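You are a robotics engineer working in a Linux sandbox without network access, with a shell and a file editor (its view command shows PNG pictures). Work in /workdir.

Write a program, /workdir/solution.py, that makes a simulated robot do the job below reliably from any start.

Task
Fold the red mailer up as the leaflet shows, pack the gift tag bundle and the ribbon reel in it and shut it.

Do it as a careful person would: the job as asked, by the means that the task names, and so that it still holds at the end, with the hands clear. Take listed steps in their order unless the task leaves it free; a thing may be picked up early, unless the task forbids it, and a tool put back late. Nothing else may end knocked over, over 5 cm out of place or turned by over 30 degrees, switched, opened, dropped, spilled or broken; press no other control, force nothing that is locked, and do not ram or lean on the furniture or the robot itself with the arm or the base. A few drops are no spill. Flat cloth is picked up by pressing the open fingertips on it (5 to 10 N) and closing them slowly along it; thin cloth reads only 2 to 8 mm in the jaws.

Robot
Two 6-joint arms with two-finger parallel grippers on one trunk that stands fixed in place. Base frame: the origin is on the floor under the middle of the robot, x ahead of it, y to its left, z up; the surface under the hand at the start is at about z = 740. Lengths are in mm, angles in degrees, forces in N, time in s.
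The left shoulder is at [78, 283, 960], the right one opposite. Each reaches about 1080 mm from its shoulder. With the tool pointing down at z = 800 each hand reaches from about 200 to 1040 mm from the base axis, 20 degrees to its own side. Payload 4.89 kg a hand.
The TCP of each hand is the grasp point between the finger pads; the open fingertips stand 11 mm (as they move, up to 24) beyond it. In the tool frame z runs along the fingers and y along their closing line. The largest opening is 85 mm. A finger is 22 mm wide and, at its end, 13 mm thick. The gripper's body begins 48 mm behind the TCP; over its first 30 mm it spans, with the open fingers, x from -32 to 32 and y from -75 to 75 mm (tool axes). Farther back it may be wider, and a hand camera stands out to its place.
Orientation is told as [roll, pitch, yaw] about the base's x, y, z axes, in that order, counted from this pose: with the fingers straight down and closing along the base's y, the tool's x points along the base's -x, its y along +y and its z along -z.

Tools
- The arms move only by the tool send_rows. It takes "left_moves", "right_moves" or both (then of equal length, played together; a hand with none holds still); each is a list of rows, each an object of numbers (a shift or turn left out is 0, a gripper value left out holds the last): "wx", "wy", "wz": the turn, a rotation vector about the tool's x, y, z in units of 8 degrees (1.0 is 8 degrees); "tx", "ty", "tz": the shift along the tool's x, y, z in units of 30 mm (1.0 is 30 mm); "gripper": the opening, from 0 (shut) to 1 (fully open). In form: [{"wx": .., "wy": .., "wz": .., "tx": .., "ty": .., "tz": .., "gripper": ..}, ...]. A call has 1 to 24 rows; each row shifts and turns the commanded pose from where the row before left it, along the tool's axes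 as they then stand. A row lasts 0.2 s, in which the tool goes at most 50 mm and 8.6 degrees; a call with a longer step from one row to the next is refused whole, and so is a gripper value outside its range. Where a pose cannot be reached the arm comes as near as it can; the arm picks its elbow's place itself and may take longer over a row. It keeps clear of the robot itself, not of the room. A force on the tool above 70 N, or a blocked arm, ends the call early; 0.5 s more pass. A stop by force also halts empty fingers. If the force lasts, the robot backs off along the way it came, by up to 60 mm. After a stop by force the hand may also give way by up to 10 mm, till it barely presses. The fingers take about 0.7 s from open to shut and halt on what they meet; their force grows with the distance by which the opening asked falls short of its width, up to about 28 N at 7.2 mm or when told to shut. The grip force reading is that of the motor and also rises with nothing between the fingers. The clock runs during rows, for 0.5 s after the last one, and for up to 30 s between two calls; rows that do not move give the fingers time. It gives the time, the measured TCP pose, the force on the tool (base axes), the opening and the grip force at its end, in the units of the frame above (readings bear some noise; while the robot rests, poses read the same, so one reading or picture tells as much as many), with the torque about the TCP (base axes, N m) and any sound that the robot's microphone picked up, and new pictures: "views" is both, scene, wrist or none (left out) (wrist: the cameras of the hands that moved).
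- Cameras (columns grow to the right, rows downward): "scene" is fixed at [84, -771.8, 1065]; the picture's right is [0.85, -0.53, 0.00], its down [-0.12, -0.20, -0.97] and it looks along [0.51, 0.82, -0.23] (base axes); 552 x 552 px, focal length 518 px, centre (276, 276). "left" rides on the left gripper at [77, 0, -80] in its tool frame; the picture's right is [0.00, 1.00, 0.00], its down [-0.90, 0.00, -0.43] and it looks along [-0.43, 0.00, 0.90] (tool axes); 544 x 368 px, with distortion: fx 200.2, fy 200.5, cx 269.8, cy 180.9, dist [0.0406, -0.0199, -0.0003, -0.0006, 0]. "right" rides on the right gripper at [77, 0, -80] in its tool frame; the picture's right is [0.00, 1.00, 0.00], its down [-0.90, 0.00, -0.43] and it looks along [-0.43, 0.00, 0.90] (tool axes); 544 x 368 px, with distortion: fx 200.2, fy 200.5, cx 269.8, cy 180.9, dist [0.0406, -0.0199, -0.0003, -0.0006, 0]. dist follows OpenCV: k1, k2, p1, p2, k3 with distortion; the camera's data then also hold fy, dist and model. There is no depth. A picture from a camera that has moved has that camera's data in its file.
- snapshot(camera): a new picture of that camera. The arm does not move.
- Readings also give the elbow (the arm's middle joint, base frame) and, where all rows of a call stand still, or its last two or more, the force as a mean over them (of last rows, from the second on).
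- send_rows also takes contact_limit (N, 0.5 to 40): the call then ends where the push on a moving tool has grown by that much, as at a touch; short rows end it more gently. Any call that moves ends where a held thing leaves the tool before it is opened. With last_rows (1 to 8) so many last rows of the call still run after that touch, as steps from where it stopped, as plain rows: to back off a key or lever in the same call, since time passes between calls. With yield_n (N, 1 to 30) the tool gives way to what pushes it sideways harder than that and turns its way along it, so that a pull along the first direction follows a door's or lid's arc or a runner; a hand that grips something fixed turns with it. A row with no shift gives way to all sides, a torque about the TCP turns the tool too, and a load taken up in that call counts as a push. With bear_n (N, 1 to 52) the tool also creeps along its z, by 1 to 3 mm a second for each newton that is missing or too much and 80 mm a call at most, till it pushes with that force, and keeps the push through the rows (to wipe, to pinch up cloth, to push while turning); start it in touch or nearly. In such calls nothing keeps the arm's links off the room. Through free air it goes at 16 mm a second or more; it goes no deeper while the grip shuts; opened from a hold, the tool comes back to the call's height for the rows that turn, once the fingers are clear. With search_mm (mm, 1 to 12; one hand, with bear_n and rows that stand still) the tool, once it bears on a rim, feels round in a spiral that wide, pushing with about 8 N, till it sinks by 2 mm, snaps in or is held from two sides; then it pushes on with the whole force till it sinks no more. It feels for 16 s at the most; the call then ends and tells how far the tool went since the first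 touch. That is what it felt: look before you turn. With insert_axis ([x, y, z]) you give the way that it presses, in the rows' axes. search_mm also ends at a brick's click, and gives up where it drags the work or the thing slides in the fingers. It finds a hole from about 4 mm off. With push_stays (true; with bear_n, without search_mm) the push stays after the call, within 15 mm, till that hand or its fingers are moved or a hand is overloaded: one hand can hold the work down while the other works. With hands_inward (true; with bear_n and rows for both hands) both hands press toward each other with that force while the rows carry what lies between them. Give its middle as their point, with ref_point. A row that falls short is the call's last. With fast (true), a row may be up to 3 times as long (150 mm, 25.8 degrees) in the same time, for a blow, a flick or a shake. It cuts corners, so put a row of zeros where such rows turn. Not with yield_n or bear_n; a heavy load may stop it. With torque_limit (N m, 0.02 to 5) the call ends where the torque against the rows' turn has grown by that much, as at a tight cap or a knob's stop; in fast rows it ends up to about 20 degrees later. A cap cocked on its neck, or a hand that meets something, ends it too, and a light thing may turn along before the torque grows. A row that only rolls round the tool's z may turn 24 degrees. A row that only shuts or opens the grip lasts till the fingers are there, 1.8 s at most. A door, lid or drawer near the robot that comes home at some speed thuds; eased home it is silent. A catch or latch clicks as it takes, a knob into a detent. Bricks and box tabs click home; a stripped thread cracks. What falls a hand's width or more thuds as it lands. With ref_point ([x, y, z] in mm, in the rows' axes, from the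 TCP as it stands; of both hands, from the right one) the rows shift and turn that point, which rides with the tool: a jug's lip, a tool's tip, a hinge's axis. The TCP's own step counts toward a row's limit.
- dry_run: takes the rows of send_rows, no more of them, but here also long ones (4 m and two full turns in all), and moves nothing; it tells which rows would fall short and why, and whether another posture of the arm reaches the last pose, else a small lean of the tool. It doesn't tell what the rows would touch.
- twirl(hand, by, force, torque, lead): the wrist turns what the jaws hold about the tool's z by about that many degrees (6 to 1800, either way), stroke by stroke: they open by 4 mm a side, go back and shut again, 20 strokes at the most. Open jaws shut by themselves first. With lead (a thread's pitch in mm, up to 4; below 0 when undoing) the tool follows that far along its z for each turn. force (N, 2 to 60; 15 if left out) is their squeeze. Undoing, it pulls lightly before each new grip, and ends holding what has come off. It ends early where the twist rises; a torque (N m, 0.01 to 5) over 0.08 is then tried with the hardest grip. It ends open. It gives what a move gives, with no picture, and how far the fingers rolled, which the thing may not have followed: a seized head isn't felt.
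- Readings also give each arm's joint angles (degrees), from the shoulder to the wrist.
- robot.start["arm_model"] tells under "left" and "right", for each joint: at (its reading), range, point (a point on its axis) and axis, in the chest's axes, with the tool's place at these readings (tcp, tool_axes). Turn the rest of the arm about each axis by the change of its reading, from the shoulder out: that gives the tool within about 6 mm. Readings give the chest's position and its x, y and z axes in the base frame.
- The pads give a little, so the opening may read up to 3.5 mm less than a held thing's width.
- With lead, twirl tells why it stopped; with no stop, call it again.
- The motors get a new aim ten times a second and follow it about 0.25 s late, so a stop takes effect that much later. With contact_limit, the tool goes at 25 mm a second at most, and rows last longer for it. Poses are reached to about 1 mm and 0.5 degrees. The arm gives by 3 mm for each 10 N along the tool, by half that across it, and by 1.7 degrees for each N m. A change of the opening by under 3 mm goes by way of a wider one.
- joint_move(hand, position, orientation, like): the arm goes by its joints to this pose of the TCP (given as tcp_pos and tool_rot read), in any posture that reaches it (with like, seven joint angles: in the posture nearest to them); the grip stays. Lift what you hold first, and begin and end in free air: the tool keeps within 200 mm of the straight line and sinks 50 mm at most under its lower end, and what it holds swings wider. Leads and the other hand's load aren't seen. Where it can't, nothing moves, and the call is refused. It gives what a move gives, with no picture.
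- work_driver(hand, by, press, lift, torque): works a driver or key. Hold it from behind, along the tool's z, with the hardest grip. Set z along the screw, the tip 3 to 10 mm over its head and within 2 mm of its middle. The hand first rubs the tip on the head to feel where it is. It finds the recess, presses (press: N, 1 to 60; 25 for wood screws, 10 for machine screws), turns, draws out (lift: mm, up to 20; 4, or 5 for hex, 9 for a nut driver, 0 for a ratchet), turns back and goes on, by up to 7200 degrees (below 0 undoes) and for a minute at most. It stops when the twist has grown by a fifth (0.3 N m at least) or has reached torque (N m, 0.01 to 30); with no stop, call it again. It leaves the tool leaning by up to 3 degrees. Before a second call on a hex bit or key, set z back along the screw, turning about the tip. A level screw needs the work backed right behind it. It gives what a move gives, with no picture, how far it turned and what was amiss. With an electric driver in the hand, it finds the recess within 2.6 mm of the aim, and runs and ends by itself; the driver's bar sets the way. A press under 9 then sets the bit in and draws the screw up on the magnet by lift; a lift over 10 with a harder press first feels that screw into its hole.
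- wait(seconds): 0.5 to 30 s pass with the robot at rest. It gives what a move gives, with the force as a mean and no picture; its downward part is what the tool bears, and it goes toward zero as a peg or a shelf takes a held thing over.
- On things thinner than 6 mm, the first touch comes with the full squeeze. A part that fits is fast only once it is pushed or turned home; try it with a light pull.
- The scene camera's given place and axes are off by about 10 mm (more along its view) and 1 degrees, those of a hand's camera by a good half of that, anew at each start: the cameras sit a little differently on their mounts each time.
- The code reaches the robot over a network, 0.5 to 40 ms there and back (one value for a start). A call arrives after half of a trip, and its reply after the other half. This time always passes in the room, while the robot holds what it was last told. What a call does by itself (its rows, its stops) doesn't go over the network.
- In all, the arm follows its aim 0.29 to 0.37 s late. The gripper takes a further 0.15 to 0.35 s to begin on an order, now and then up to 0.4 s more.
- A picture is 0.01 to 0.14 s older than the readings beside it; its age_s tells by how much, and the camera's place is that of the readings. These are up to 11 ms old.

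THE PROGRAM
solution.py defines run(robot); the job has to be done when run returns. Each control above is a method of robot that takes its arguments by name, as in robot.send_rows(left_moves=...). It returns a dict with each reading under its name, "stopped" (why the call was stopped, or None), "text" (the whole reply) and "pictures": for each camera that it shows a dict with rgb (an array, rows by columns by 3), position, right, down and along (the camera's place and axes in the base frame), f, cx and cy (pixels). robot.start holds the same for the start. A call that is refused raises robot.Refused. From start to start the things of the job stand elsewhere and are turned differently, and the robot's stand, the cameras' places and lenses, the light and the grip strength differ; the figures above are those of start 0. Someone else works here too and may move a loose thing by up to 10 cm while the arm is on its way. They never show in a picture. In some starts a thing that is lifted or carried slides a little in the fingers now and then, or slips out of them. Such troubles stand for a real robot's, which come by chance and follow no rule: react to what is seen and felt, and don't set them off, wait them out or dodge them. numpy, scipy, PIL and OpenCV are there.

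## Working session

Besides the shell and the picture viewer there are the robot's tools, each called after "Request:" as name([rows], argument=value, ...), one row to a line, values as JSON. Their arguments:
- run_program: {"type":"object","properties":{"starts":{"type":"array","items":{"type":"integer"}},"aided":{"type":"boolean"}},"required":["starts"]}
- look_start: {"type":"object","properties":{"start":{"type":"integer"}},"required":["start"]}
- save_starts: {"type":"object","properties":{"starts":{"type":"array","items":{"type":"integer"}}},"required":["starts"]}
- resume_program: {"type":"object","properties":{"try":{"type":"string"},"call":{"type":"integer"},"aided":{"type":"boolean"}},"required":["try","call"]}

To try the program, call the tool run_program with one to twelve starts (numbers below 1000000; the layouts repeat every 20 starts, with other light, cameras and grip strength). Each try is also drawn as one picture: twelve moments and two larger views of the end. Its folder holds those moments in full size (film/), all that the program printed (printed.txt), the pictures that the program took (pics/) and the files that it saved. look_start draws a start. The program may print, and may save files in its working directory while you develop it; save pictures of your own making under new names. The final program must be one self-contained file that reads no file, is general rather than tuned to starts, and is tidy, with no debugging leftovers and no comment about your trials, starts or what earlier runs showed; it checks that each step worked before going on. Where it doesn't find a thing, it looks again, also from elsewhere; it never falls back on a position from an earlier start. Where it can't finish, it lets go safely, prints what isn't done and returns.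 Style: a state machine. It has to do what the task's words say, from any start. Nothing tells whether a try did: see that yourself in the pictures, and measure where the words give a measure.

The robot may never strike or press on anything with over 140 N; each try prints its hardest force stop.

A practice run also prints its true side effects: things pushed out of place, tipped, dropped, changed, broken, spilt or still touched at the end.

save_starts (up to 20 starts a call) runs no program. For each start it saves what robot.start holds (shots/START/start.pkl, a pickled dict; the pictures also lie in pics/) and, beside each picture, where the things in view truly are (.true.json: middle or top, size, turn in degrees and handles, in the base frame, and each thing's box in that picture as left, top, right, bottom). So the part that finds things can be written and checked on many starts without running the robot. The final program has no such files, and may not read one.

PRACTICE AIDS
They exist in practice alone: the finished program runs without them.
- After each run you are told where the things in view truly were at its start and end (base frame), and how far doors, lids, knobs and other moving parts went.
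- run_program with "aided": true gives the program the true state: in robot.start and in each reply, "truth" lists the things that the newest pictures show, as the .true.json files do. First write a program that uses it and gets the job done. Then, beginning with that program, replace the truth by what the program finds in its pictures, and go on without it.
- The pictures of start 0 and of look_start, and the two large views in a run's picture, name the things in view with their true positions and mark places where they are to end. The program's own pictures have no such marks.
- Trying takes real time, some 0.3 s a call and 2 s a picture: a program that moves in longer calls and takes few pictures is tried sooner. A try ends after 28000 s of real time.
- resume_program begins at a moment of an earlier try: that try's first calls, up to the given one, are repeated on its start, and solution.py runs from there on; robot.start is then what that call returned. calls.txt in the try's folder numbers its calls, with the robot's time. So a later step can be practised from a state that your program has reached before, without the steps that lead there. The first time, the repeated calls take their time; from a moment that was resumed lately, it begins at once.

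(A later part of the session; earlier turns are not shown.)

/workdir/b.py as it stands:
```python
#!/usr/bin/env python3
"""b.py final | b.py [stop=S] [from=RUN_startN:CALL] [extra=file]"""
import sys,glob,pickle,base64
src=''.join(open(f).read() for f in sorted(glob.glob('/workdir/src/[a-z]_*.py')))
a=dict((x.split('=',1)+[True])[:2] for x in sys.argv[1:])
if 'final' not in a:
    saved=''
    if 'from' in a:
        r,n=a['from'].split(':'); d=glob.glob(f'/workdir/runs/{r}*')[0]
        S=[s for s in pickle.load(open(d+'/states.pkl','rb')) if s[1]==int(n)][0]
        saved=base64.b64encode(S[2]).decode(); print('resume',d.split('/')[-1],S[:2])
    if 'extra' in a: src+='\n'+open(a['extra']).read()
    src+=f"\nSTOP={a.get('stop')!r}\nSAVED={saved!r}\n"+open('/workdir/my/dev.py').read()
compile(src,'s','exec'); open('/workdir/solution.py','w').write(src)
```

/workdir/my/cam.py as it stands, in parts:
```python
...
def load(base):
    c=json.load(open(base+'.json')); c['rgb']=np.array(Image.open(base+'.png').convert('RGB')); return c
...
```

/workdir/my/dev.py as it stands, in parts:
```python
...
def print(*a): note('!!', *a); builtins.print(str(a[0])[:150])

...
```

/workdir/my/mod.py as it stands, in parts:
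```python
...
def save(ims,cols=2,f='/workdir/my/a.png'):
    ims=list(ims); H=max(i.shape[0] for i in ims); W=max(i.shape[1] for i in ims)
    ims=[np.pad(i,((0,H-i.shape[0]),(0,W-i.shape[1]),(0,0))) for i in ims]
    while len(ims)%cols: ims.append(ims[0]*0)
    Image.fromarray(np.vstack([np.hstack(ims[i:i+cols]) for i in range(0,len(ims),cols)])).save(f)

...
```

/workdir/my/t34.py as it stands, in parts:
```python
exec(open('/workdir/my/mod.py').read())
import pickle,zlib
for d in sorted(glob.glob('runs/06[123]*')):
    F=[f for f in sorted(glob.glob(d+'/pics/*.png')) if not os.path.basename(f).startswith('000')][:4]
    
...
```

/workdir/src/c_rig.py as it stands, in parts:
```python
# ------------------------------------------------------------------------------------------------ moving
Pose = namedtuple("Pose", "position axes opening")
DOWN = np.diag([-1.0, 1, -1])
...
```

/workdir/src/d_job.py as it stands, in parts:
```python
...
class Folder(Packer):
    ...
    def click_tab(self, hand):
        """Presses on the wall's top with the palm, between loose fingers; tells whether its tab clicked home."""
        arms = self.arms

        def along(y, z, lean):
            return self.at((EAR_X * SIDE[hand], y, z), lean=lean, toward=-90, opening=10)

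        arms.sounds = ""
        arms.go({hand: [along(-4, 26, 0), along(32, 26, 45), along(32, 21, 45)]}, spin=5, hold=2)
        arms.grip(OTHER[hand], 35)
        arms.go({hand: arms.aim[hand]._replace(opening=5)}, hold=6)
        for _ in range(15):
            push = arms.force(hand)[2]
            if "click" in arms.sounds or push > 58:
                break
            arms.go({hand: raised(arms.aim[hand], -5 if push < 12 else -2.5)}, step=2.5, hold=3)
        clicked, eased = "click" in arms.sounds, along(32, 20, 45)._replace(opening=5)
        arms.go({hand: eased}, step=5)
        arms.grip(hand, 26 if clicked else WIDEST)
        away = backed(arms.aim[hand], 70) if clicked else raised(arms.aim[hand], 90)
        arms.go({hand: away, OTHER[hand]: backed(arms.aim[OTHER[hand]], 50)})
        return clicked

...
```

```bash
cd /workdir; cat > my/inside.py <<'EOF'
exec(open('/workdir/my/mod.py').read())
ims=[]
for d in sorted(glob.glob(f'runs/{sys.argv[1]}*')):
    F=[f for f in sorted(glob.glob(d+'/pics/*.png')) if 'scene' not in f]
    J=[json.load(open(f[:-4]+'.json')) for f in F]
    top=[f for f,j in zip(F,J) if abs(j['position'][2]-1076)<8 and j['along'][2]<-0.87 and abs(j['position'][1])<110 and j['along'][0]>0.38]
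    a=np.array(Image.open(top[-1]).convert('RGB'))[30:200,185:355] if top else np.zeros((170,170,3),np.uint8)
    b=cv2.resize(np.array(Image.open(F[-1]).convert('RGB'))[0:250,150:400],(170,170),interpolation=cv2.INTER_AREA)
    im=np.ascontiguousarray(np.hstack([a,b])); cv2.putText(im,d.split('start')[1],(3,14),0,0.5,(0,0,255),2); ims.append(im)
save(ims,4)
EOF
python3 my/inside.py 065
```

```text
(no output)
```

View /workdir/my/a.png

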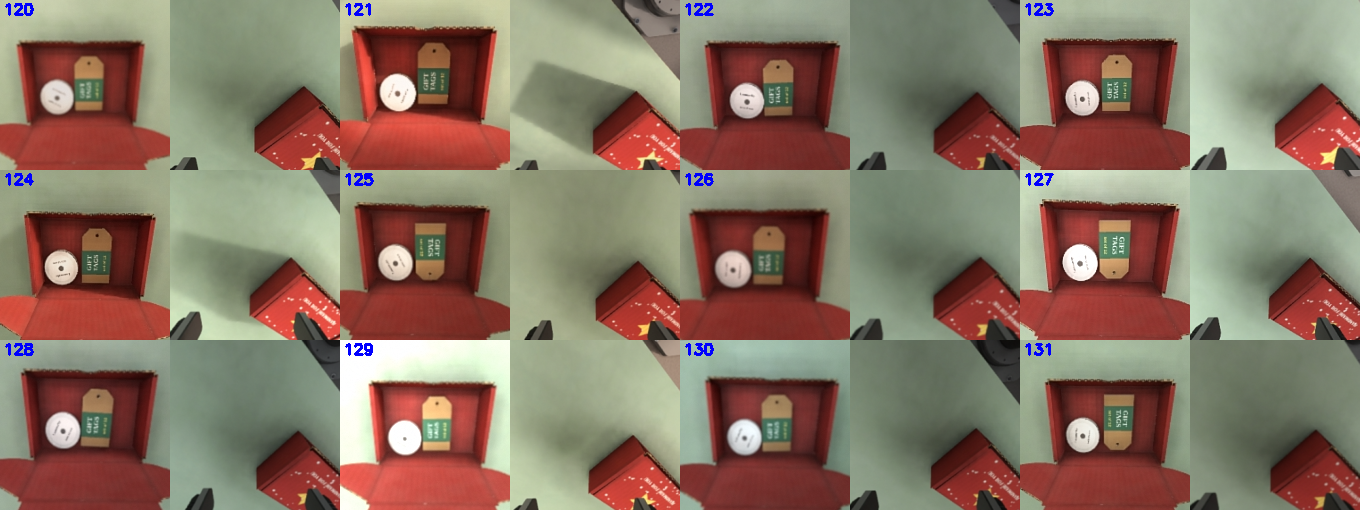

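```bash
cd /workdir; cp solution.py my/final_065.py; sed -n 125,215p runs/065_start130/calls.txt | awk '{printf "%s:%s:%s ",$1,$2,substr($4,1,4)}'; echo; echo; ./L 064_start110 135 185 | grep -v locate | cut -c1-150
```

```text
125:312.1:send 126:317.9:send 127:319.4:send 128:325.9:wait 129:328.4:send 130:332.6:send 131:338.0:send 132:344.5:wait 133:346.6:send 134:347.8:send 135:348.9:send 136:354.1:send 137:354.1:snap 138:354.2:snap 139:358.5:send 140:358.5:snap 141:358.6:snap 142:361.0:send 143:363.0:send 144:366.9:send 145:366.9:snap 146:367.0:snap 147:368.6:send 148:371.7:send 149:373.4:send 150:374.6:send 151:377.6:send 152:378.7:send 153:384.2:send 154:386.0:send 155:387.9:send 156:392.1:send 157:393.6:send 158:397.8:send 159:399.5:send 160:400.4:send 161:403.9:send 162:407.1:send 163:409.9:send 164:416.0:send 165:416.9:send 166:418.8:send 167:421.0:send 168:423.1:send 169:426.2:send 170:427.9:send 171:429.3:send 172:430.8:send 173:432.2:send 174:433.7:send 175:435.1:send 176:436.6:send 177:438.0:send 178:439.4:send 179:440.9:send 180:443.2:send 181:445.4:send 182:448.1:send 183:450.9:send 184:454.8:send 185:454.8:snap 186:454.9:snap 187:457.2:send 188:457.2:snap 189:457.3:snap 190:465.2:send 191:465.2:snap 192:465.3:snap 193:469.3:send 194:469.4:snap 195:469.4:snap 196:471.8:send 197:473.4:send 198:477.5:send 199:480.5:send 200:483.4:send 201:488.8:send 202:489.7:send 203:492.9:send 204:494.4:send 205:496.8:send 206:498.5:send 207:499.9:send 208:501.3:send 209:502.8:send 210:504.2:send 211:505.7:send 212:507.1:send 213:508.6:send 214:510.4:send 215:511.9:send 

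#136 348s approach<pinch L(-42,-54,30.4)o35
#137 349s grip<shut_on_card L(-41,-53,29.3)o2
#138 353s travel<crease_inner R(213,-27,39.3)o0
#141 355s pry<raise_panel R(214,-32,22.2)o0 F(1.0,1.4,-1.2)
#142 358s feel<pry R(214,-31,-0.3)o0 STOP
#143 360s pry<raise_panel R(209,-31,-0.2)o0 F(1.9,0.1,-0.0)
#144 361s pry<raise_panel R(209,-30,-0.2)o0 F(4.5,0.2,-0.3)
#145 362s pry<raise_panel R(214,-30,-0.3)o0
#146 365s pry<raise_panel R(196,-31,36.9)o0 F(8.6,-1.1,5.7) RT=11 RI=29 M[415, 1, 741, -91, 0]
#147 366s pry<raise_panel R(212,-31,16.8)o0 RT=-0 RI=9 M[415, -2, 741, -91, 0]
#148 372s raise_panel<crease_inner R(112,-30,7.6)o0 F(0.3,0.9,1.2) RT=18 RI=156
#149 374s raise_panel<crease_inner R(112,-30,7.7)o0 F(-0.1,0.7,1.3)
#150 376s crease_inner<roll_side R(180,-30,73.9)o0 RT=6 RI=87
#151 380s travel<lift_outer R(139,-13,28.3)o36
#152 381s grip<shut_on_card R(140,-13,27.1)o2 RI=90
#153 386s lift_outer<roll_side R(130,-15,49.9)o2 F(-0.1,-3.6,0.1) RO=22 RI=81 M[417, -1, 741, -90, 0]
#154 387s grip<let_go R(129,-9,50.9)o30 M[415, -2, 741, -91, 0]
#155 388s let_go<lift_outer R(113,-10,92.8)o30
#156 391s travel<turn_side_in R(141,-3,36.2)o85
#157 394s turn_side_in<roll_side R(51,-4,73.9)o85 RBE=88 RO=86
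#158 397s turn_side_in<roll_side R(70,-4,58.7)o37
#159 402s turn_side_in<roll_side R(76,-4,26.7)o11 F(-3.9,-0.4,5.4) RBE=90 RO=90 RT=43 RI=127 RFE=90
#160 403s turn_side_in<roll_side R(76,-4,26.7)o11 F(-3.3,-0.0,4.7)
#161 404s click_tab<roll_side R(76,-2,25.2)o11 F(-0.9,0.9,-1.2) STOP:stopped in row 4 (right hand): the held thing left the tool; the commanded pose i
#162 408s click_tab<roll_side R(77,26,24.3)o10 F(-2.3,-2.3,3.7) back=79 RT=46 M[418, -2, 741, -90, 0]
#163 409s grip<click_tab L(-43,-56,30.4)o35
#164 411s click_tab<roll_side R(79,27,22.9)o6 RT=53
#165 413s click_tab<roll_side R(78,26,19.4)o6 F(1.8,-0.6,7.4) RI=125 M[420, -1, 741, -91, 0]
#166 415s click_tab<roll_side R(79,26,17.8)o6 F(1.0,0.3,17.0)
#167 416s click_tab<roll_side R(79,26,16.7)o6 F(1.4,0.9,24.3) back=80 RT=56 RI=123
#168 418s click_tab<roll_side R(79,26,15.9)o6 F(1.6,2.1,30.3) RT=64 RI=116
#169 419s click_tab<roll_side R(79,26,15.4)o6 F(1.9,2.8,34.3) RT=69 RI=111
#170 420s click_tab<roll_side R(79,26,14.3)o6 F(1.1,1.3,36.9) back=82 RT=80 RI=100
#171 422s click_tab<roll_side R(79,25,13.5)o6 F(3.0,0.9,43.5) RT=87 RI=93
#172 423s click_tab<roll_side R(79,25,13.0)o6 F(1.9,2.4,49.4) [heard: click] RT=89 RI=91
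#173 425s click_tab<roll_side R(78,24,19.5)o6 LFE=92 M[421, -1, 746, -91, 3]
#174 426s grip<click_tab R(78,25,19.9)o26 RT=88 M[420, -2, 741, -91, 0]
#175 427s click_tab<roll_side L(-65,-60,74.3)o35 R(77,-25,69.0)o26 F(0.5,1.0,-1.2)
#176 431s travel<inspect L(-123,83,242.3)o85 R(124,-3,245.8)o85
== roll_side left at call 178
#179 436s travel<approach R(62,-58,71.8)o36
#182 438s approach<pinch R(38,-54,34.5)o36
#183 440s grip<shut_on_card R(37,-53,33.6)o2
#184 443s travel<crease_inner L(-214,-33,41.8)o0
```

```bash
cd /workdir; for d in runs/06[134]*; do python3 - $d <<'EOF'
import sys,re
L=[l for l in open(sys.argv[1]+'/log.txt').read().split('\n')]
o=[];cur=[]
for l in L+['== ']:
    if l.startswith('== '):
        if cur:
            P=[c for c in cur if re.search(r' [LR]\([^)]*\)o\d+ F\(',c)]
            f=lambda c: float(re.search(r'F\([^,]*,[^,]*,([^)]*)\)',c)[1])
            b=max(P,key=f); o.append(re.search(r'[LR]\([^)]*\)o\d+ F\([^)]*\)',b)[0]+('' if any('click]' in c for c in cur) else ' FAIL'))
        cur=[]
    elif 'click_tab<' in l: cur.append(l)
print(sys.argv[1][5:8],sys.argv[1][14:],' | '.join(o))
EOF
done
```

```text
061 64 R(79,24,12.8)o7 F(1.9,1.2,58.5) | L(-79,32,15.5)o6 F(-0.4,-2.7,21.4)
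061 68 R(79,21,12.7)o7 F(1.9,2.0,49.0) | L(-79,27,19.2)o7 F(1.5,-0.8,6.4)
061 80 R(79,29,13.6)o6 F(3.0,-2.5,44.6) | L(-79,31,14.9)o6 F(-1.0,0.3,17.0)
061 85 R(79,31,13.4)o7 F(1.9,1.2,42.9) | L(-78,32,15.0)o6 F(-1.6,0.3,17.1)
061 87 R(79,24,12.9)o6 F(3.3,-0.2,40.7) | L(-78,28,14.9)o6 F(-3.0,0.9,17.1)
061 91 R(79,29,13.3)o6 F(0.8,0.5,49.0) | L(-79,30,15.3)o6 F(-1.1,1.1,24.9)
061 92 R(79,29,13.3)o7 F(3.6,1.9,43.6) | L(-78,30,15.1)o6 F(-0.9,0.8,16.5)
061 95 R(79,27,13.2)o6 F(2.3,2.2,47.7) | L(-79,31,15.3)o6 F(-1.0,-2.9,18.2)
063 107 R(79,26,17.5)o6 F(5.9,-4.0,60.0) FAIL | R(79,32,14.6)o6 F(-0.4,-0.6,31.6) | L(-78,33,15.5)o6 F(-3.6,-1.7,22.4)
063 109 R(78,27,14.1)o6 F(2.8,-2.2,44.3) | L(-79,31,15.1)o6 F(0.4,-1.8,21.1)
063 110 R(79,22,13.8)o7 F(4.3,0.9,44.8) | L(-79,32,15.7)o6 F(1.0,-0.7,19.3)
063 111 R(79,29,13.2)o6 F(1.3,1.2,49.1) | L(-79,31,15.4)o6 F(-1.8,0.5,23.8)
063 112 R(79,26,13.0)o6 F(1.3,1.3,48.2) | L(-79,31,15.3)o6 F(-1.0,0.9,19.0)
063 113 R(79,26,13.3)o7 F(2.4,2.0,42.3) | L(-78,31,15.2)o6 F(-1.1,-2.3,17.8)
063 114 R(79,21,13.3)o8 F(4.5,-1.1,60.6) FAIL | R(79,32,14.2)o6 F(2.3,2.5,36.2) | L(-79,29,14.5)o6 F(-0.8,0.1,17.0)
063 115 R(78,26,13.3)o7 F(3.3,1.0,48.5) | L(-78,32,15.0)o6 F(-3.0,-1.7,25.7)
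063 116 R(79,20,13.7)o6 F(0.9,-1.3,41.5) | L(-78,29,15.0)o6 F(-1.2,0.2,16.9)
063 117 R(79,25,13.6)o6 F(3.1,-0.9,44.9) | L(-79,32,15.5)o6 F(-1.0,-0.1,17.3)
063 118 R(78,25,13.9)o7 F(-0.4,2.0,48.7) | L(-79,29,15.4)o6 F(0.7,0.8,22.4)
063 119 R(79,18,13.6)o6 F(1.6,0.9,45.9) | L(-79,29,15.1)o6 F(0.3,-0.3,22.9)
064 100 R(79,20,13.4)o7 F(2.5,-1.8,41.9) | L(-79,29,15.1)o7 F(-1.4,-0.3,20.6)
064 101 R(78,30,12.9)o6 F(4.1,1.3,51.0) | L(-79,33,15.5)o6 F(-1.2,0.4,18.5)
064 102 R(79,19,12.6)o6 F(2.6,-0.3,55.2) | L(-78,26,15.1)o6 F(-0.7,0.5,17.8)
064 103 R(79,29,13.1)o7 F(1.5,1.6,41.6) | L(-79,30,15.3)o6 F(-1.3,0.0,17.5)
064 104 R(79,29,13.0)o7 F(2.2,2.7,46.1) | L(-79,31,14.8)o6 F(-1.3,0.2,16.7)
064 106 R(78,28,13.7)o7 F(3.3,-1.0,44.1) | L(-79,31,15.6)o6 F(-0.7,0.3,16.5)
064 107 R(78,24,13.6)o6 F(2.8,-2.3,38.6) | L(-79,31,15.8)o6 F(-0.1,-2.7,18.5)
064 108 R(79,30,12.7)o7 F(2.8,1.9,49.1) | L(-78,34,15.6)o6 F(0.4,-1.5,18.2)
064 109 R(79,30,13.5)o7 F(2.9,2.1,44.7) | L(-79,30,15.4)o6 F(-0.9,-0.1,16.9)
064 110 R(79,25,13.0)o6 F(1.9,2.4,49.4) | L(-79,29,15.5)o6 F(-0.8,1.0,24.0)
064 111 R(79,24,12.8)o6 F(-0.0,0.4,43.8) | L(-78,32,14.9)o6 F(-1.7,0.8,24.6)
064 116 R(79,25,13.3)o7 F(1.4,-0.7,42.8) | L(-79,29,15.3)o6 F(-0.9,0.5,16.6)
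```

```bash
cd /workdir; sed -i 's/if "click" in arms.sounds or push > 58:/if "click" in arms.sounds or push > 52:/' src/d_job.py; diff -r src my/src_065; ./b.py
```

```text
diff -r src/d_job.py my/src_065/d_job.py
691c691
<             if "click" in arms.sounds or push > 52:
---
>             if "click" in arms.sounds or push > 58:
```

Request:
run_program(starts=[132,133,134,135,136,137,138,139,140,145,165,150], aided=true)

```text
start 132: the program ran to its end; ended at 817 s after 353 calls; force stops 0; side effects: none; picture: runs/066_start132/film.png
truly, at the start (base frame, mm): red mailer middle [420.0, 60.0, 741.0], turned -35.0 degrees; gift tag bundle middle [369.0, 268.0, 748.0], turned 59.0 degrees; red mailer inside top [423.0, 63.0, 742.0], turned -35.0 degrees; ribbon reel middle [432.0, -340.0, 749.0], turned -25.0 degrees; red mailer tuck flap middle [553.0, 252.0, 741.0], turned to -0.0 degrees (shut 90.0, open 0.0); red mailer right lid wing middle [588.0, 137.0, 741.0], turned to 0.0 degrees (shut 90.0, open 0.0); red mailer lid middle [510.0, 190.0, 741.0], turned to -0.0 degrees (shut 90.0, open 0.0); red mailer right inner wall middle [561.0, -37.0, 741.0], turned to -0.0 degrees (shut 90.0, open 0.0); red mailer right front ear middle [459.0, -61.0, 741.0], turned to -0.0 degrees (shut 90.0, open 0.0); mailer leaflet middle [856.0, -48.0, 873.0], turned -90.0 degrees; red mailer right wall top middle [536.0, -20.0, 741.0], turned to -0.0 degrees (shut 90.0, open 0.0); red mailer left lid wing middle [434.0, 244.0, 741.0], turned to 0.0 degrees (shut 90.0, open 0.0); red mailer right outer wall middle [511.0, -2.0, 741.0], turned to -0.0 degrees (shut 90.0, open 0.0); red mailer right back ear middle [547.0, 67.0, 741.0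], turned to 0.0 degrees (shut 90.0, open 0.0); red mailer back wall middle [466.0, 125.0, 741.0], turned to -0.0 degrees (shut 90.0, open 0.0); red mailer left back ear middle [382.0, 181.0, 741.0], turned to 0.0 degrees (shut 90.0, open 0.0)
truly, at the end (base frame, mm): red mailer right wall top middle [430.0, -75.0, 798.0], turned to 87.1 degrees (shut 90.0, open 0.0); red mailer left wall top middle [430.0, 82.0, 798.0], turned to 86.3 degrees (shut 90.0, open 0.0); red mailer right lid wing middle [429.0, -67.0, 775.0], turned to 94.2 degrees (shut 90.0, open 0.0); red mailer right outer wall middle [430.0, -78.0, 770.0], turned to 89.5 degrees (shut 90.0, open 0.0); red mailer right inner wall middle [430.0, -72.0, 770.0], turned to 92.2 degrees (shut 90.0, open 0.0); red mailer right front ear middle [399.0, -75.0, 769.0], turned to 89.4 degrees (shut 90.0, open 0.0); red mailer lid middle [430.0, 3.0, 796.0], turned to 91.0 degrees (shut 90.0, open 0.0); red mailer left lid wing middle [430.0, 74.0, 775.0], turned to 94.3 degrees (shut 90.0, open 0.0); red mailer left outer wall middle [430.0, 84.0, 770.0], turned to 89.5 degrees (shut 90.0, open 0.0); red mailer left inner wall middle [430.0, 79.0, 771.0], turned to 93.0 degrees (shut 90.0, open 0.0); red mailer left front ear middle [400.0, 82.0, 769.0], turned to 89.8 degrees (shut 90.0, open 0.0); red mailer back wall middle [480.0, 3.0, 770.0], turned to 91.3 degrees (shut 90.0, open 0.0); red mailer tuck flap middle [381.0, 4.0, 769.0], turned to 88.5 degrees (shut 90.0, open 0.0); red mailer front wall middle [377.0, 4.0, 769.0], turned to 86.0 degrees (shut 90.0, open 0.0); mailer leaflet middle [856.0, -48.0, 873.0], turned -90.0 degrees
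truly, parts that move: red mailer tuck flap turns from 90 (shut) to 0 (open) degrees: -0 at the start, -0 to 101.7 on the way, 88.5 at the end; red mailer right lid wing turns from 90 (shut) to 0 (open) degrees: 0 at the start, 0 to 160.6 on the way, 94.2 at the end; red mailer lid turns from 90 (shut) to 0 (open) degrees: -0 at the start, -30.8 to 91.1 on the way, 91 at the end; red mailer right inner wall turns from 90 (shut) to 0 (open) degrees: -0 at the start, -0 to 155.9 on the way, 92.2 at the end; red mailer right front ear turns from 90 (shut) to 0 (open) degrees: -0 at the start, -14.1 to 158.5 on the way, 89.4 at the end; red mailer right wall top turns from 90 (shut) to 0 (open) degrees: -0 at the start, -0 to 89.6 on the way, 87.1 at the end; red mailer left lid wing turns from 90 (shut) to 0 (open) degrees: 0 at the start, 0 to 160.2 on the way, 94.3 at the end; red mailer right outer wall turns from 90 (shut) to 0 (open) degrees: -0 at the start, -0.2 to 90.5 on the way, 89.5 at the end
The mailer is packed and shut.

start 133: the program ran to its end; ended at 865 s after 354 calls; force stops 0; side effects: none; picture: runs/066_start133/film.png
truly, at the start (base frame, mm): red mailer middle [589.0, -82.0, 741.0], turned -153.0 degrees; gift tag bundle middle [493.0, 79.0, 748.0], turned -149.0 degrees; red mailer inside top [591.0, -85.0, 742.0], turned -153.0 degrees; ribbon reel middle [558.0, -414.0, 749.0], turned 150.0 degrees; red mailer tuck flap middle [694.0, -290.0, 741.0], turned to -0.0 degrees (shut 90.0, open 0.0); red mailer right lid wing middle [577.0, -266.0, 741.0], turned to 0.0 degrees (shut 90.0, open 0.0); red mailer lid middle [660.0, -223.0, 741.0], turned to -0.0 degrees (shut 90.0, open 0.0); red mailer left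 front ear middle [644.0, 33.0, 741.0], turned to -0.0 degrees (shut 90.0, open 0.0); snow card middle [658.0, -690.0, 796.0], turned -90.0 degrees; village card middle [610.0, -690.0, 796.0], turned -90.0 degrees; red mailer front wall middle [554.0, -11.0, 741.0], turned to 0.0 degrees (shut 90.0, open 0.0); mountain card middle [706.0, -690.0, 796.0], turned -90.0 degrees; red mailer right back ear middle [535.0, -196.0, 741.0], turned to 0.0 degrees (shut 90.0, open 0.0); backing card middle [754.0, -690.0, 796.0], turned -90.0 degrees; card holder middle [682.0, -690.0, 754.0], turned -90.0 degrees; red mailer left outer wall middle [687.0, -32.0, 741.0], turned to -0.0 degrees (shut 90.0, open 0.0)
truly, at the end (base frame, mm): red mailer middle [468.0, 2.0, 741.0], turned -88.0 degrees; red mailer right wall top middle [472.0, -77.0, 798.0], turned to 85.9 degrees (shut 90.0, open 0.0); red mailer left wall top middle [465.0, 81.0, 798.0], turned to 86.4 degrees (shut 90.0, open 0.0); red mailer right lid wing middle [471.0, -68.0, 775.0], turned to 95.8 degrees (shut 90.0, open 0.0); red mailer right outer wall middle [472.0, -79.0, 770.0], turned to 89.5 degrees (shut 90.0, open 0.0); red mailer right inner wall middle [472.0, -74.0, 771.0], turned to 93.3 degrees (shut 90.0, open 0.0); red mailer lid middle [468.0, 2.0, 796.0], turned to 91.0 degrees (shut 90.0, open 0.0); red mailer left lid wing middle [465.0, 72.0, 775.0], turned to 95.8 degrees (shut 90.0, open 0.0); red mailer left outer wall middle [465.0, 83.0, 770.0], turned to 89.5 degrees (shut 90.0, open 0.0); red mailer left inner wall middle [465.0, 78.0, 771.0], turned to 92.9 degrees (shut 90.0, open 0.0); red mailer back wall middle [519.0, 4.0, 770.0], turned to 91.3 degrees (shut 90.0, open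 0.0); red mailer left front ear middle [434.0, 79.0, 769.0], turned to 89.8 degrees (shut 90.0, open 0.0); red mailer tuck flap middle [419.0, 0.0, 769.0], turned to 88.5 degrees (shut 90.0, open 0.0); red mailer front wall middle [415.0, 0.0, 769.0], turned to 85.8 degrees (shut 90.0, open 0.0); mailer leaflet middle [888.0, 18.0, 873.0], turned -77.0 degrees
truly, parts that move: red mailer tuck flap turns from 90 (shut) to 0 (open) degrees: -0 at the start, -0 to 100.7 on the way, 88.5 at the end; red mailer right lid wing turns from 90 (shut) to 0 (open) degrees: 0 at the start, 0 to 162.6 on the way, 95.8 at the end; red mailer lid turns from 90 (shut) to 0 (open) degrees: -0 at the start, -31.7 to 91 on the way, 91 at the end; red mailer left front ear turns from 90 (shut) to 0 (open) degrees: -0 at the start, -12.8 to 158.4 on the way, 89.8 at the end; red mailer front wall turns from 90 (shut) to 0 (open) degrees: 0 at the start, 0 to 147 on the way, 85.8 at the end; red mailer right back ear turns from 90 (shut) to 0 (open) degrees: 0 at the start, -17.9 to 148 on the way, 89.5 at the end; red mailer left outer wall turns from 90 (shut) to 0 (open) degrees: -0 at the start, -0.8 to 90.5 on the way, 89.5 at the end; red mailer right wall top turns from 90 (shut) to 0 (open) degrees: -0 at the start, -0.1 to 88.2 on the way, 85.9 at the end
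The mailer is packed and shut.

start 134: the program ran to its end; ended at 813 s after 342 calls; force stops 0; side effects: none; picture: runs/066_start134/film.png
truly, at the start (base frame, mm): red mailer middle [536.0, 14.0, 741.0], turned -55.0 degrees; gift tag bundle middle [715.0, 289.0, 748.0], turned 138.0 degrees; red mailer inside top [540.0, 16.0, 742.0], turned -55.0 degrees; ribbon reel middle [641.0, -270.0, 749.0], turned -10.0 degrees; red mailer left lid wing middle [612.0, 182.0, 741.0], turned to 0.0 degrees (shut 90.0, open 0.0); red mailer left back ear middle [542.0, 141.0, 741.0], turned to 0.0 degrees (shut 90.0, open 0.0); red mailer left inner wall middle [438.0, 153.0, 741.0], turned to -0.0 degrees (shut 90.0, open 0.0); red mailer left wall top middle [456.0, 129.0, 741.0], turned to -0.0 degrees (shut 90.0, open 0.0); red mailer left outer wall middle [473.0, 103.0, 741.0], turned to -0.0 degrees (shut 90.0, open 0.0); red mailer right front ear middle [531.0, -113.0, 741.0], turned to -0.0 degrees (shut 90.0, open 0.0); red mailer lid middle [665.0, 105.0, 741.0], turned to -0.0 degrees (shut 90.0, open 0.0); red mailer back wall middle [601.0, 60.0, 741.0], turned to -0.0 degrees (shut 90.0, open 0.0); red mailer tuck flap middle [727.0, 148.0, 741.0], turned to -0.0 degrees (shut 90.0, open 0.0); red mailer right inner wall middle [635.0, -125.0, 741.0], turned to -0.0 degrees (shut 90.0, open 0.0); red mailer right wall top middle [617.0, -101.0, 741.0], turned to -0.0 degrees (shut 90.0, open 0.0); red mailer right outer wall middle [600.0, -75.0, 741.0], turned to -0.0 degrees (shut 90.0, open 0.0)
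truly, at the end (base frame, mm): red mailer right wall top middle [512.0, -77.0, 798.0], turned to 86.5 degrees (shut 90.0, open 0.0); red mailer left wall top middle [514.0, 81.0, 798.0], turned to 86.5 degrees (shut 90.0, open 0.0); red mailer right lid wing middle [512.0, -69.0, 775.0], turned to 94.2 degrees (shut 90.0, open 0.0); red mailer right outer wall middle [512.0, -79.0, 770.0], turned to 89.5 degrees (shut 90.0, open 0.0); red mailer right inner wall middle [512.0, -74.0, 771.0], turned to 92.7 degrees (shut 90.0, open 0.0); red mailer right front ear middle [481.0, -76.0, 769.0], turned to 89.4 degrees (shut 90.0, open 0.0); red mailer lid middle [513.0, 2.0, 796.0], turned to 91.0 degrees (shut 90.0, open 0.0); red mailer left lid wing middle [513.0, 73.0, 775.0], turned to 94.9 degrees (shut 90.0, open 0.0); red mailer left outer wall middle [514.0, 83.0, 770.0], turned to 89.5 degrees (shut 90.0, open 0.0); red mailer left inner wall middle [514.0, 78.0, 771.0], turned to 92.8 degrees (shut 90.0, open 0.0); red mailer left front ear middle [483.0, 81.0, 769.0], turned to 89.7 degrees (shut 90.0, open 0.0); red mailer back wall middle [563.0, 1.0, 770.0], turned to 91.3 degrees (shut 90.0, open 0.0); red mailer tuck flap middle [464.0, 2.0, 769.0], turned to 88.5 degrees (shut 90.0, open 0.0); red mailer front wall middle [460.0, 2.0, 769.0], turned to 85.9 degrees (shut 90.0, open 0.0); mailer leaflet middle [931.0, -23.0, 873.0], turned -78.0 degrees
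truly, parts that move: red mailer left lid wing turns from 90 (shut) to 0 (open) degrees: 0 at the start, 0 to 161.3 on the way, 94.9 at the end; red mailer left back ear turns from 90 (shut) to 0 (open) degrees: 0 at the start, -12.1 to 151.1 on the way, 89.5 at the end; red mailer left inner wall turns from 90 (shut) to 0 (open) degrees: -0 at the start, -0 to 156 on the way, 92.8 at the end; red mailer left wall top turns from 90 (shut) to 0 (open) degrees: -0 at the start, -1.1 to 88.1 on the way, 86.5 at the end; red mailer left outer wall turns from 90 (shut) to 0 (open) degrees: -0 at the start, -2.5 to 90.4 on the way, 89.5 at the end; red mailer right front ear turns from 90 (shut) to 0 (open) degrees: -0 at the start, -16.8 to 157.8 on the way, 89.4 at the end; red mailer lid turns from 90 (shut) to 0 (open) degrees: -0 at the start, -29.4 to 91 on the way, 91 at the end; red mailer back wall turns from 90 (shut) to 0 (open) degrees: -0 at the start, -0.1 to 104.2 on the way, 91.3 at the end
The mailer is packed and shut.

start 135: the program ran to its end; ended at 880 s after 387 calls; force stops 0; side effects: none; picture: runs/066_start135/film.png
truly, at the start (base frame, mm): red mailer middle [592.0, 114.0, 741.0], turned -73.0 degrees; gift tag bundle middle [399.0, 152.0, 748.0], turned 99.0 degrees; red mailer inside top [595.0, 115.0, 742.0], turned -73.0 degrees; ribbon reel middle [552.0, -259.0, 749.0], turned -157.0 degrees; red mailer left back ear middle [637.0, 233.0, 741.0], turned to 0.0 degrees (shut 90.0, open 0.0); red mailer left lid wing middle [717.0, 250.0, 741.0], turned to 0.0 degrees (shut 90.0, open 0.0); red mailer left inner wall middle [543.0, 277.0, 741.0], turned to 0.0 degrees (shut 90.0, open 0.0); red mailer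 left wall top middle [551.0, 249.0, 741.0], turned to 0.0 degrees (shut 90.0, open 0.0); red mailer left outer wall middle [560.0, 219.0, 741.0], turned to -0.0 degrees (shut 90.0, open 0.0); red mailer back wall middle [668.0, 137.0, 741.0], turned to 0.0 degrees (shut 90.0, open 0.0); red mailer lid middle [743.0, 160.0, 741.0], turned to 0.0 degrees (shut 90.0, open 0.0); red mailer left front ear middle [488.0, 188.0, 741.0], turned to 0.0 degrees (shut 90.0, open 0.0); red mailer tuck flap middle [815.0, 181.0, 741.0], turned to -0.0 degrees (shut 90.0, open 0.0); red mailer front wall middle [516.0, 91.0, 741.0], turned to -0.0 degrees (shut 90.0, open 0.0); red mailer right inner wall middle [641.0, -49.0, 741.0], turned to 0.0 degrees (shut 90.0, open 0.0); red mailer right front ear middle [546.0, -4.0, 741.0], turned to -0.0 degrees (shut 90.0, open 0.0)
truly, at the end (base frame, mm): red mailer right wall top middle [446.0, -75.0, 798.0], turned to 86.1 degrees (shut 90.0, open 0.0); red mailer left wall top middle [449.0, 83.0, 798.0], turned to 85.7 degrees (shut 90.0, open 0.0); red mailer right lid wing middle [446.0, -68.0, 775.0], turned to 91.4 degrees (shut 90.0, open 0.0); red mailer right outer wall middle [446.0, -77.0, 770.0], turned to 89.5 degrees (shut 90.0, open 0.0); red mailer right inner wall middle [446.0, -72.0, 771.0], turned to 93.2 degrees (shut 90.0, open 0.0); red mailer lid middle [448.0, 4.0, 796.0], turned to 91.0 degrees (shut 90.0, open 0.0); red mailer left lid wing middle [449.0, 75.0, 775.0], turned to 94.4 degrees (shut 90.0, open 0.0); red mailer left outer wall middle [449.0, 85.0, 770.0], turned to 89.5 degrees (shut 90.0, open 0.0); red mailer left inner wall middle [449.0, 80.0, 771.0], turned to 93.5 degrees (shut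 90.0, open 0.0); red mailer left front ear middle [419.0, 83.0, 769.0], turned to 89.8 degrees (shut 90.0, open 0.0); red mailer back wall middle [498.0, 3.0, 770.0], turned to 91.3 degrees (shut 90.0, open 0.0); red mailer tuck flap middle [398.0, 5.0, 769.0], turned to 88.5 degrees (shut 90.0, open 0.0); red mailer front wall middle [395.0, 5.0, 769.0], turned to 86.0 degrees (shut 90.0, open 0.0); mailer leaflet middle [863.0, -136.0, 873.0], turned -102.0 degrees
truly, parts that move: red mailer left back ear turns from 90 (shut) to 0 (open) degrees: 0 at the start, -15 to 147.7 on the way, 89.5 at the end; red mailer left lid wing turns from 90 (shut) to 0 (open) degrees: 0 at the start, 0 to 160.5 on the way, 94.4 at the end; red mailer left inner wall turns from 90 (shut) to 0 (open) degrees: 0 at the start, 0 to 155.8 on the way, 93.5 at the end; red mailer left wall top turns from 90 (shut) to 0 (open) degrees: 0 at the start, -1.2 to 87.8 on the way, 85.7 at the end; red mailer left outer wall turns from 90 (shut) to 0 (open) degrees: -0 at the start, -0.3 to 90.5 on the way, 89.5 at the end; red mailer back wall turns from 90 (shut) to 0 (open) degrees: 0 at the start, -0.1 to 107.5 on the way, 91.3 at the end; red mailer lid turns from 90 (shut) to 0 (open) degrees: 0 at the start, -31.6 to 91 on the way, 91 at the end; red mailer left front ear turns from 90 (shut) to 0 (open) degrees: 0 at the start, -12.7 to 158.7 on the way, 89.8 at the end
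The mailer is packed and shut.

start 136: the program ran to its end; ended at 834 s after 353 calls; force stops 0; side effects: none; picture: runs/066_start136/film.png
truly, at the start (base frame, mm): red mailer middle [563.0, -152.0, 741.0], turned -59.0 degrees; gift tag bundle middle [638.0, 242.0, 748.0], turned -118.0 degrees; red mailer inside top [567.0, -150.0, 742.0], turned -59.0 degrees; ribbon reel middle [517.0, -448.0, 749.0], turned -131.0 degrees; red mailer right inner wall middle [652.0, -297.0, 741.0], turned to -0.0 degrees (shut 90.0, open 0.0); red mailer right front ear middle [549.0, -278.0, 741.0], turned to -0.0 degrees (shut 90.0, open 0.0); red mailer right wall top middle [636.0, -272.0, 741.0], turned to -0.0 degrees (shut 90.0, open 0.0); red mailer left back ear middle [578.0, -25.0, 741.0], turned to 0.0 degrees (shut 90.0, open 0.0); red mailer left inner wall middle [475.0, -6.0, 741.0], turned to -0.0 degrees (shut 90.0, open 0.0); red mailer left lid wing middle [650.0, 11.0, 741.0], turned to 0.0 degrees (shut 90.0, open 0.0); red mailer left wall top middle [490.0, -32.0, 741.0], turned to -0.0 degrees (shut 90.0, open 0.0); red mailer right outer wall middle [620.0, -245.0, 741.0], turned to -0.0 degrees (shut 90.0, open 0.0); red mailer left outer wall middle [506.0, -58.0, 741.0], turned to -0.0 degrees (shut 90.0, open 0.0); village card middle [660.0, -690.0, 796.0], turned -90.0 degrees; snow card middle [708.0, -690.0, 796.0], turned -90.0 degrees; frame lid middle [545.0, -690.0, 753.0], turned -90.0 degrees
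truly, at the end (base frame, mm): red mailer right wall top middle [585.0, -71.0, 798.0], turned to 86.6 degrees (shut 90.0, open 0.0); red mailer left wall top middle [580.0, 86.0, 798.0], turned to 86.6 degrees (shut 90.0, open 0.0); red mailer right lid wing middle [584.0, -63.0, 775.0], turned to 94.5 degrees (shut 90.0, open 0.0); red mailer right outer wall middle [585.0, -73.0, 770.0], turned to 89.5 degrees (shut 90.0, open 0.0); red mailer right inner wall middle [585.0, -68.0, 771.0], turned to 92.7 degrees (shut 90.0, open 0.0); red mailer lid middle [582.0, 8.0, 796.0], turned to 91.0 degrees (shut 90.0, open 0.0); red mailer left lid wing middle [580.0, 78.0, 775.0], turned to 95.2 degrees (shut 90.0, open 0.0); red mailer left outer wall middle [580.0, 89.0, 770.0], turned to 89.5 degrees (shut 90.0, open 0.0); red mailer left inner wall middle [581.0, 84.0, 771.0], turned to 92.7 degrees (shut 90.0, open 0.0); red mailer back wall middle [633.0, 9.0, 770.0], turned to 91.3 degrees (shut 90.0, open 0.0); red mailer left front ear middle [550.0, 85.0, 769.0], turned to 89.7 degrees (shut 90.0, open 0.0); red mailer tuck flap middle [533.0, 6.0, 768.0], turned to 88.5 degrees (shut 90.0, open 0.0); red mailer front wall middle [529.0, 6.0, 769.0], turned to 85.8 degrees (shut 90.0, open 0.0); mailer leaflet middle [1007.0, 34.0, 873.0], turned -89.0 degrees
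truly, parts that move: red mailer right inner wall turns from 90 (shut) to 0 (open) degrees: -0 at the start, -0.1 to 155.8 on the way, 92.7 at the end; red mailer right front ear turns from 90 (shut) to 0 (open) degrees: -0 at the start, -14.8 to 160.1 on the way, 89.4 at the end; red mailer right wall top turns from 90 (shut) to 0 (open) degrees: -0 at the start, -0.2 to 88.8 on the way, 86.6 at the end; red mailer left back ear turns from 90 (shut) to 0 (open) degrees: 0 at the start, -14.3 to 149.1 on the way, 89.5 at the end; red mailer left inner wall turns from 90 (shut) to 0 (open) degrees: -0 at the start, -0 to 155.9 on the way, 92.7 at the end; red mailer left lid wing turns from 90 (shut) to 0 (open) degrees: 0 at the start, 0 to 161.7 on the way, 95.2 at the end; red mailer left wall top turns from 90 (shut) to 0 (open) degrees: -0 at the start, -1.1 to 88.3 on the way, 86.6 at the end; red mailer right outer wall turns from 90 (shut) to 0 (open) degrees: -0 at the start, -0 to 90.4 on the way, 89.5 at the end
The mailer is packed and shut.

start 137: the program ran to its end; ended at 865 s after 375 calls; force stops 0; side effects: none; picture: runs/066_start137/film.png
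truly, at the start (base frame, mm): red mailer middle [630.0, -1.0, 741.0], turned -81.0 degrees; gift tag bundle middle [768.0, 221.0, 748.0], turned 44.0 degrees; red mailer inside top [634.0, -1.0, 742.0], turned -81.0 degrees; ribbon reel middle [583.0, -249.0, 749.0], turned 157.0 degrees; red mailer left inner wall middle [604.0, 167.0, 741.0], turned to -0.0 degrees (shut 90.0, open 0.0); red mailer left wall top middle [609.0, 137.0, 741.0], turned to -0.0 degrees (shut 90.0, open 0.0); red mailer left back ear middle [691.0, 110.0, 741.0], turned to 0.0 degrees (shut 90.0, open 0.0); red mailer left outer wall middle [613.0, 107.0, 741.0], turned to -0.0 degrees (shut 90.0, open 0.0); red mailer left lid wing middle [773.0, 115.0, 741.0], turned to 0.0 degrees (shut 90.0, open 0.0); red mailer left front ear middle [538.0, 86.0, 741.0], turned to -0.0 degrees (shut 90.0, open 0.0); red mailer right inner wall middle [655.0, -170.0, 741.0], turned to -0.0 degrees (shut 90.0, open 0.0); red mailer right wall top middle [651.0, -140.0, 741.0], turned to -0.0 degrees (shut 90.0, open 0.0); red mailer right outer wall middle [646.0, -110.0, 741.0], turned to -0.0 degrees (shut 90.0, open 0.0); red mailer right front ear middle [568.0, -112.0, 741.0], turned to -0.0 degrees (shut 90.0, open 0.0); red mailer back wall middle [708.0, 11.0, 741.0], turned to -0.0 degrees (shut 90.0, open 0.0); red mailer lid middle [786.0, 22.0, 741.0], turned to -0.0 degrees (shut 90.0, open 0.0)
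truly, at the end (base frame, mm): red mailer right wall top middle [578.0, -77.0, 798.0], turned to 85.5 degrees (shut 90.0, open 0.0); red mailer left wall top middle [577.0, 81.0, 798.0], turned to 86.4 degrees (shut 90.0, open 0.0); red mailer right lid wing middle [578.0, -69.0, 775.0], turned to 94.9 degrees (shut 90.0, open 0.0); red mailer right outer wall middle [578.0, -79.0, 770.0], turned to 89.5 degrees (shut 90.0, open 0.0); red mailer right inner wall middle [578.0, -74.0, 771.0], turned to 93.7 degrees (shut 90.0, open 0.0); red mailer right front ear middle [548.0, -77.0, 769.0], turned to 89.4 degrees (shut 90.0, open 0.0); red mailer lid middle [578.0, 2.0, 796.0], turned to 91.0 degrees (shut 90.0, open 0.0); red mailer left lid wing middle [577.0, 73.0, 775.0], turned to 94.9 degrees (shut 90.0, open 0.0); red mailer left outer wall middle [577.0, 83.0, 770.0], turned to 89.5 degrees (shut 90.0, open 0.0); red mailer left inner wall middle [577.0, 78.0, 771.0], turned to 92.9 degrees (shut 90.0, open 0.0); red mailer left front ear middle [547.0, 80.0, 769.0], turned to 89.5 degrees (shut 90.0, open 0.0); red mailer back wall middle [628.0, 2.0, 770.0], turned to 91.3 degrees (shut 90.0, open 0.0); red mailer tuck flap middle [528.0, 2.0, 768.0], turned to 88.5 degrees (shut 90.0, open 0.0); red mailer front wall middle [525.0, 2.0, 769.0], turned to 86.1 degrees (shut 90.0, open 0.0); mailer leaflet middle [1013.0, 25.0, 873.0], turned -91.0 degrees
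truly, parts that move: red mailer left inner wall turns from 90 (shut) to 0 (open) degrees: -0 at the start, -0 to 155.9 on the way, 92.9 at the end; red mailer left wall top turns from 90 (shut) to 0 (open) degrees: -0 at the start, -1.1 to 88.2 on the way, 86.4 at the end; red mailer left back ear turns from 90 (shut) to 0 (open) degrees: 0 at the start, -15 to 149.1 on the way, 89.5 at the end; red mailer left outer wall turns from 90 (shut) to 0 (open) degrees: -0 at the start, -1.4 to 90.4 on the way, 89.5 at the end; red mailer left lid wing turns from 90 (shut) to 0 (open) degrees: 0 at the start, 0 to 161.4 on the way, 94.9 at the end; red mailer left front ear turns from 90 (shut) to 0 (open) degrees: -0 at the start, -9.9 to 157.2 on the way, 89.5 at the end; red mailer right inner wall turns from 90 (shut) to 0 (open) degrees: -0 at the start, -0 to 155.9 on the way, 93.7 at the end; red mailer right wall top turns from 90 (shut) to 0 (open) degrees: -0 at the start, -0 to 87.8 on the way, 85.5 at the end
The mailer is packed and shut.

start 138: the program ran to its end; ended at 794 s after 342 calls; force stops 0; side effects: none; picture: runs/066_start138/film.png
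truly, at the start (base frame, mm): red mailer middle [515.0, 26.0, 741.0], turned -136.0 degrees; gift tag bundle middle [422.0, 458.0, 748.0], turned -63.0 degrees; red mailer inside top [518.0, 23.0, 742.0], turned -136.0 degrees; ribbon reel middle [567.0, -308.0, 749.0], turned 93.0 degrees; red mailer right lid wing middle [559.0, -154.0, 741.0], turned to 0.0 degrees (shut 90.0, open 0.0); red mailer right back ear middle [497.0, -100.0, 741.0], turned to 0.0 degrees (shut 90.0, open 0.0); red mailer lid middle [625.0, -87.0, 741.0], turned to -0.0 degrees (shut 90.0, open 0.0); red mailer back wall middle [571.0, -31.0, 741.0], turned to -0.0 degrees (shut 90.0, open 0.0); red mailer tuck flap middle [678.0, -141.0, 741.0], turned to -0.0 degrees (shut 90.0, open 0.0); red mailer right outer wall middle [437.0, -51.0, 741.0], turned to -0.0 degrees (shut 90.0, open 0.0); red mailer right wall top middle [415.0, -72.0, 741.0], turned to -0.0 degrees (shut 90.0, open 0.0); mailer leaflet middle [824.0, 229.0, 873.0], turned -90.0 degrees; red mailer right inner wall middle [393.0, -93.0, 741.0], turned to -0.0 degrees (shut 90.0, open 0.0); red mailer left lid wing middle [693.0, -23.0, 741.0], turned to 0.0 degrees (shut 90.0, open 0.0); red mailer left back ear middle [641.0, 40.0, 741.0], turned to 0.0 degrees (shut 90.0, open 0.0); red mailer right front ear middle [389.0, 11.0, 741.0], turned to -0.0 degrees (shut 90.0, open 0.0)
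truly, at the end (base frame, mm): red mailer right wall top middle [442.0, -78.0, 798.0], turned to 85.3 degrees (shut 90.0, open 0.0); red mailer left wall top middle [454.0, 79.0, 798.0], turned to 86.3 degrees (shut 90.0, open 0.0); red mailer right lid wing middle [442.0, -70.0, 775.0], turned to 94.7 degrees (shut 90.0, open 0.0); red mailer right outer wall middle [442.0, -80.0, 770.0], turned to 89.5 degrees (shut 90.0, open 0.0); red mailer right inner wall middle [442.0, -75.0, 771.0], turned to 94.0 degrees (shut 90.0, open 0.0); red mailer lid middle [448.0, 1.0, 796.0], turned to 91.0 degrees (shut 90.0, open 0.0); red mailer left lid wing middle [453.0, 72.0, 775.0], turned to 93.0 degrees (shut 90.0, open 0.0); red mailer left outer wall middle [454.0, 81.0, 770.0], turned to 89.5 degrees (shut 90.0, open 0.0); red mailer left inner wall middle [454.0, 76.0, 771.0], turned to 93.0 degrees (shut 90.0, open 0.0); red mailer left front ear middle [423.0, 81.0, 769.0], turned to 89.7 degrees (shut 90.0, open 0.0); red mailer back wall middle [498.0, -3.0, 770.0], turned to 91.3 degrees (shut 90.0, open 0.0); red mailer tuck flap middle [399.0, 4.0, 768.0], turned to 88.5 degrees (shut 90.0, open 0.0); red mailer front wall middle [395.0, 5.0, 769.0], turned to 85.7 degrees (shut 90.0, open 0.0); mailer leaflet middle [824.0, 229.0, 873.0], turned -90.0 degrees
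truly, parts that move: red mailer right lid wing turns from 90 (shut) to 0 (open) degrees: 0 at the start, 0 to 161.2 on the way, 94.7 at the end; red mailer right back ear turns from 90 (shut) to 0 (open) degrees: 0 at the start, -19.1 to 150.3 on the way, 89.5 at the end; red mailer lid turns from 90 (shut) to 0 (open) degrees: -0 at the start, -32 to 91 on the way, 91 at the end; red mailer back wall turns from 90 (shut) to 0 (open) degrees: -0 at the start, -0.1 to 108.5 on the way, 91.3 at the end; red mailer tuck flap turns from 90 (shut) to 0 (open) degrees: -0 at the start, -0 to 100.1 on the way, 88.5 at the end; red mailer right outer wall turns from 90 (shut) to 0 (open) degrees: -0 at the start, -0.2 to 90.5 on the way, 89.5 at the end; red mailer right wall top turns from 90 (shut) to 0 (open) degrees: -0 at the start, -0.1 to 87.9 on the way, 85.3 at the end; red mailer right inner wall turns from 90 (shut) to 0 (open) degrees: -0 at the start, -0.1 to 155.9 on the way, 94 at the end
The mailer is packed and shut.

start 139: the program ran to its end; ended at 947 s after 418 calls; force stops 0; side effects: none; picture: runs/066_start139/film.png
truly, at the start (base frame, mm): red mailer middle [547.0, 45.0, 741.0], turned 152.0 degrees; gift tag bundle middle [497.0, 334.0, 748.0], turned -139.0 degrees; red mailer inside top [545.0, 41.0, 742.0], turned 152.0 degrees; ribbon reel middle [624.0, -136.0, 749.0], turned -169.0 degrees; red mailer left lid wing middle [555.0, -140.0, 741.0], turned to 0.0 degrees (shut 90.0, open 0.0); red mailer left back ear middle [600.0, -71.0, 741.0], turned to 0.0 degrees (shut 90.0, open 0.0); red mailer lid middle [473.0, -95.0, 741.0], turned to -0.0 degrees (shut 90.0, open 0.0); red mailer left inner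 wall middle [698.0, -35.0, 741.0], turned to -0.0 degrees (shut 90.0, open 0.0); red mailer right front ear middle [495.0, 161.0, 741.0], turned to -0.0 degrees (shut 90.0, open 0.0); red mailer left wall top middle [671.0, -21.0, 741.0], turned to -0.0 degrees (shut 90.0, open 0.0); red mailer left outer wall middle [644.0, -7.0, 741.0], turned to -0.0 degrees (shut 90.0, open 0.0); red mailer tuck flap middle [438.0, -161.0, 741.0], turned to -0.0 degrees (shut 90.0, open 0.0); red mailer back wall middle [510.0, -26.0, 741.0], turned to -0.0 degrees (shut 90.0, open 0.0); red mailer front wall middle [584.0, 115.0, 741.0], turned to 0.0 degrees (shut 90.0, open 0.0); red mailer left front ear middle [673.0, 66.0, 741.0], turned to -0.0 degrees (shut 90.0, open 0.0); mailer leaflet middle [894.0, -2.0, 873.0], turned -98.0 degrees
truly, at the end (base frame, mm): red mailer right wall top middle [482.0, -77.0, 798.0], turned to 85.5 degrees (shut 90.0, open 0.0); red mailer left wall top middle [487.0, 81.0, 798.0], turned to 86.1 degrees (shut 90.0, open 0.0); red mailer right lid wing middle [482.0, -69.0, 775.0], turned to 94.0 degrees (shut 90.0, open 0.0); red mailer right outer wall middle [482.0, -79.0, 770.0], turned to 89.5 degrees (shut 90.0, open 0.0); red mailer right inner wall middle [482.0, -74.0, 771.0], turned to 93.7 degrees (shut 90.0, open 0.0); red mailer lid middle [484.0, 2.0, 796.0], turned to 91.0 degrees (shut 90.0, open 0.0); red mailer left lid wing middle [486.0, 73.0, 775.0], turned to 94.0 degrees (shut 90.0, open 0.0); red mailer left outer wall middle [487.0, 83.0, 770.0], turned to 89.5 degrees (shut 90.0, open 0.0); red mailer left inner wall middle [487.0, 78.0, 771.0], turned to 93.2 degrees (shut 90.0, open 0.0); red mailer left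 front ear middle [456.0, 81.0, 769.0], turned to 89.7 degrees (shut 90.0, open 0.0); red mailer back wall middle [535.0, 1.0, 770.0], turned to 91.3 degrees (shut 90.0, open 0.0); red mailer tuck flap middle [435.0, 4.0, 769.0], turned to 88.5 degrees (shut 90.0, open 0.0); red mailer front wall middle [431.0, 4.0, 769.0], turned to 85.7 degrees (shut 90.0, open 0.0); mailer leaflet middle [894.0, -2.0, 873.0], turned -98.0 degrees
truly, parts that move: red mailer left lid wing turns from 90 (shut) to 0 (open) degrees: 0 at the start, 0 to 160 on the way, 94 at the end; red mailer left back ear turns from 90 (shut) to 0 (open) degrees: 0 at the start, -17.6 to 152.4 on the way, 89.5 at the end; red mailer lid turns from 90 (shut) to 0 (open) degrees: -0 at the start, -32.7 to 91 on the way, 91 at the end; red mailer left inner wall turns from 90 (shut) to 0 (open) degrees: -0 at the start, -0 to 156 on the way, 93.2 at the end; red mailer right front ear turns from 90 (shut) to 0 (open) degrees: -0 at the start, -14.6 to 158.4 on the way, 89.4 at the end; red mailer left wall top turns from 90 (shut) to 0 (open) degrees: -0 at the start, -1.1 to 87.8 on the way, 86.1 at the end; red mailer left outer wall turns from 90 (shut) to 0 (open) degrees: -0 at the start, -0.3 to 90.5 on the way, 89.5 at the end; red mailer tuck flap turns from 90 (shut) to 0 (open) degrees: -0 at the start, -0 to 101.6 on the way, 88.5 at the end
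clear_away reel: the arm was stopped: stopped in row 8 (right hand): the held thing left the tool; the commanded pose is now the measured one
roll_side right: the arm was stopped: left hand out of reach, approached as far as the arm can: row 1 (row 1: the arm can't take that pose from this p
The mailer is packed and shut.

start 140: the program ran to its end; ended at 930 s after 398 calls; force stops 0; side effects: none; picture: runs/066_start140/film.png
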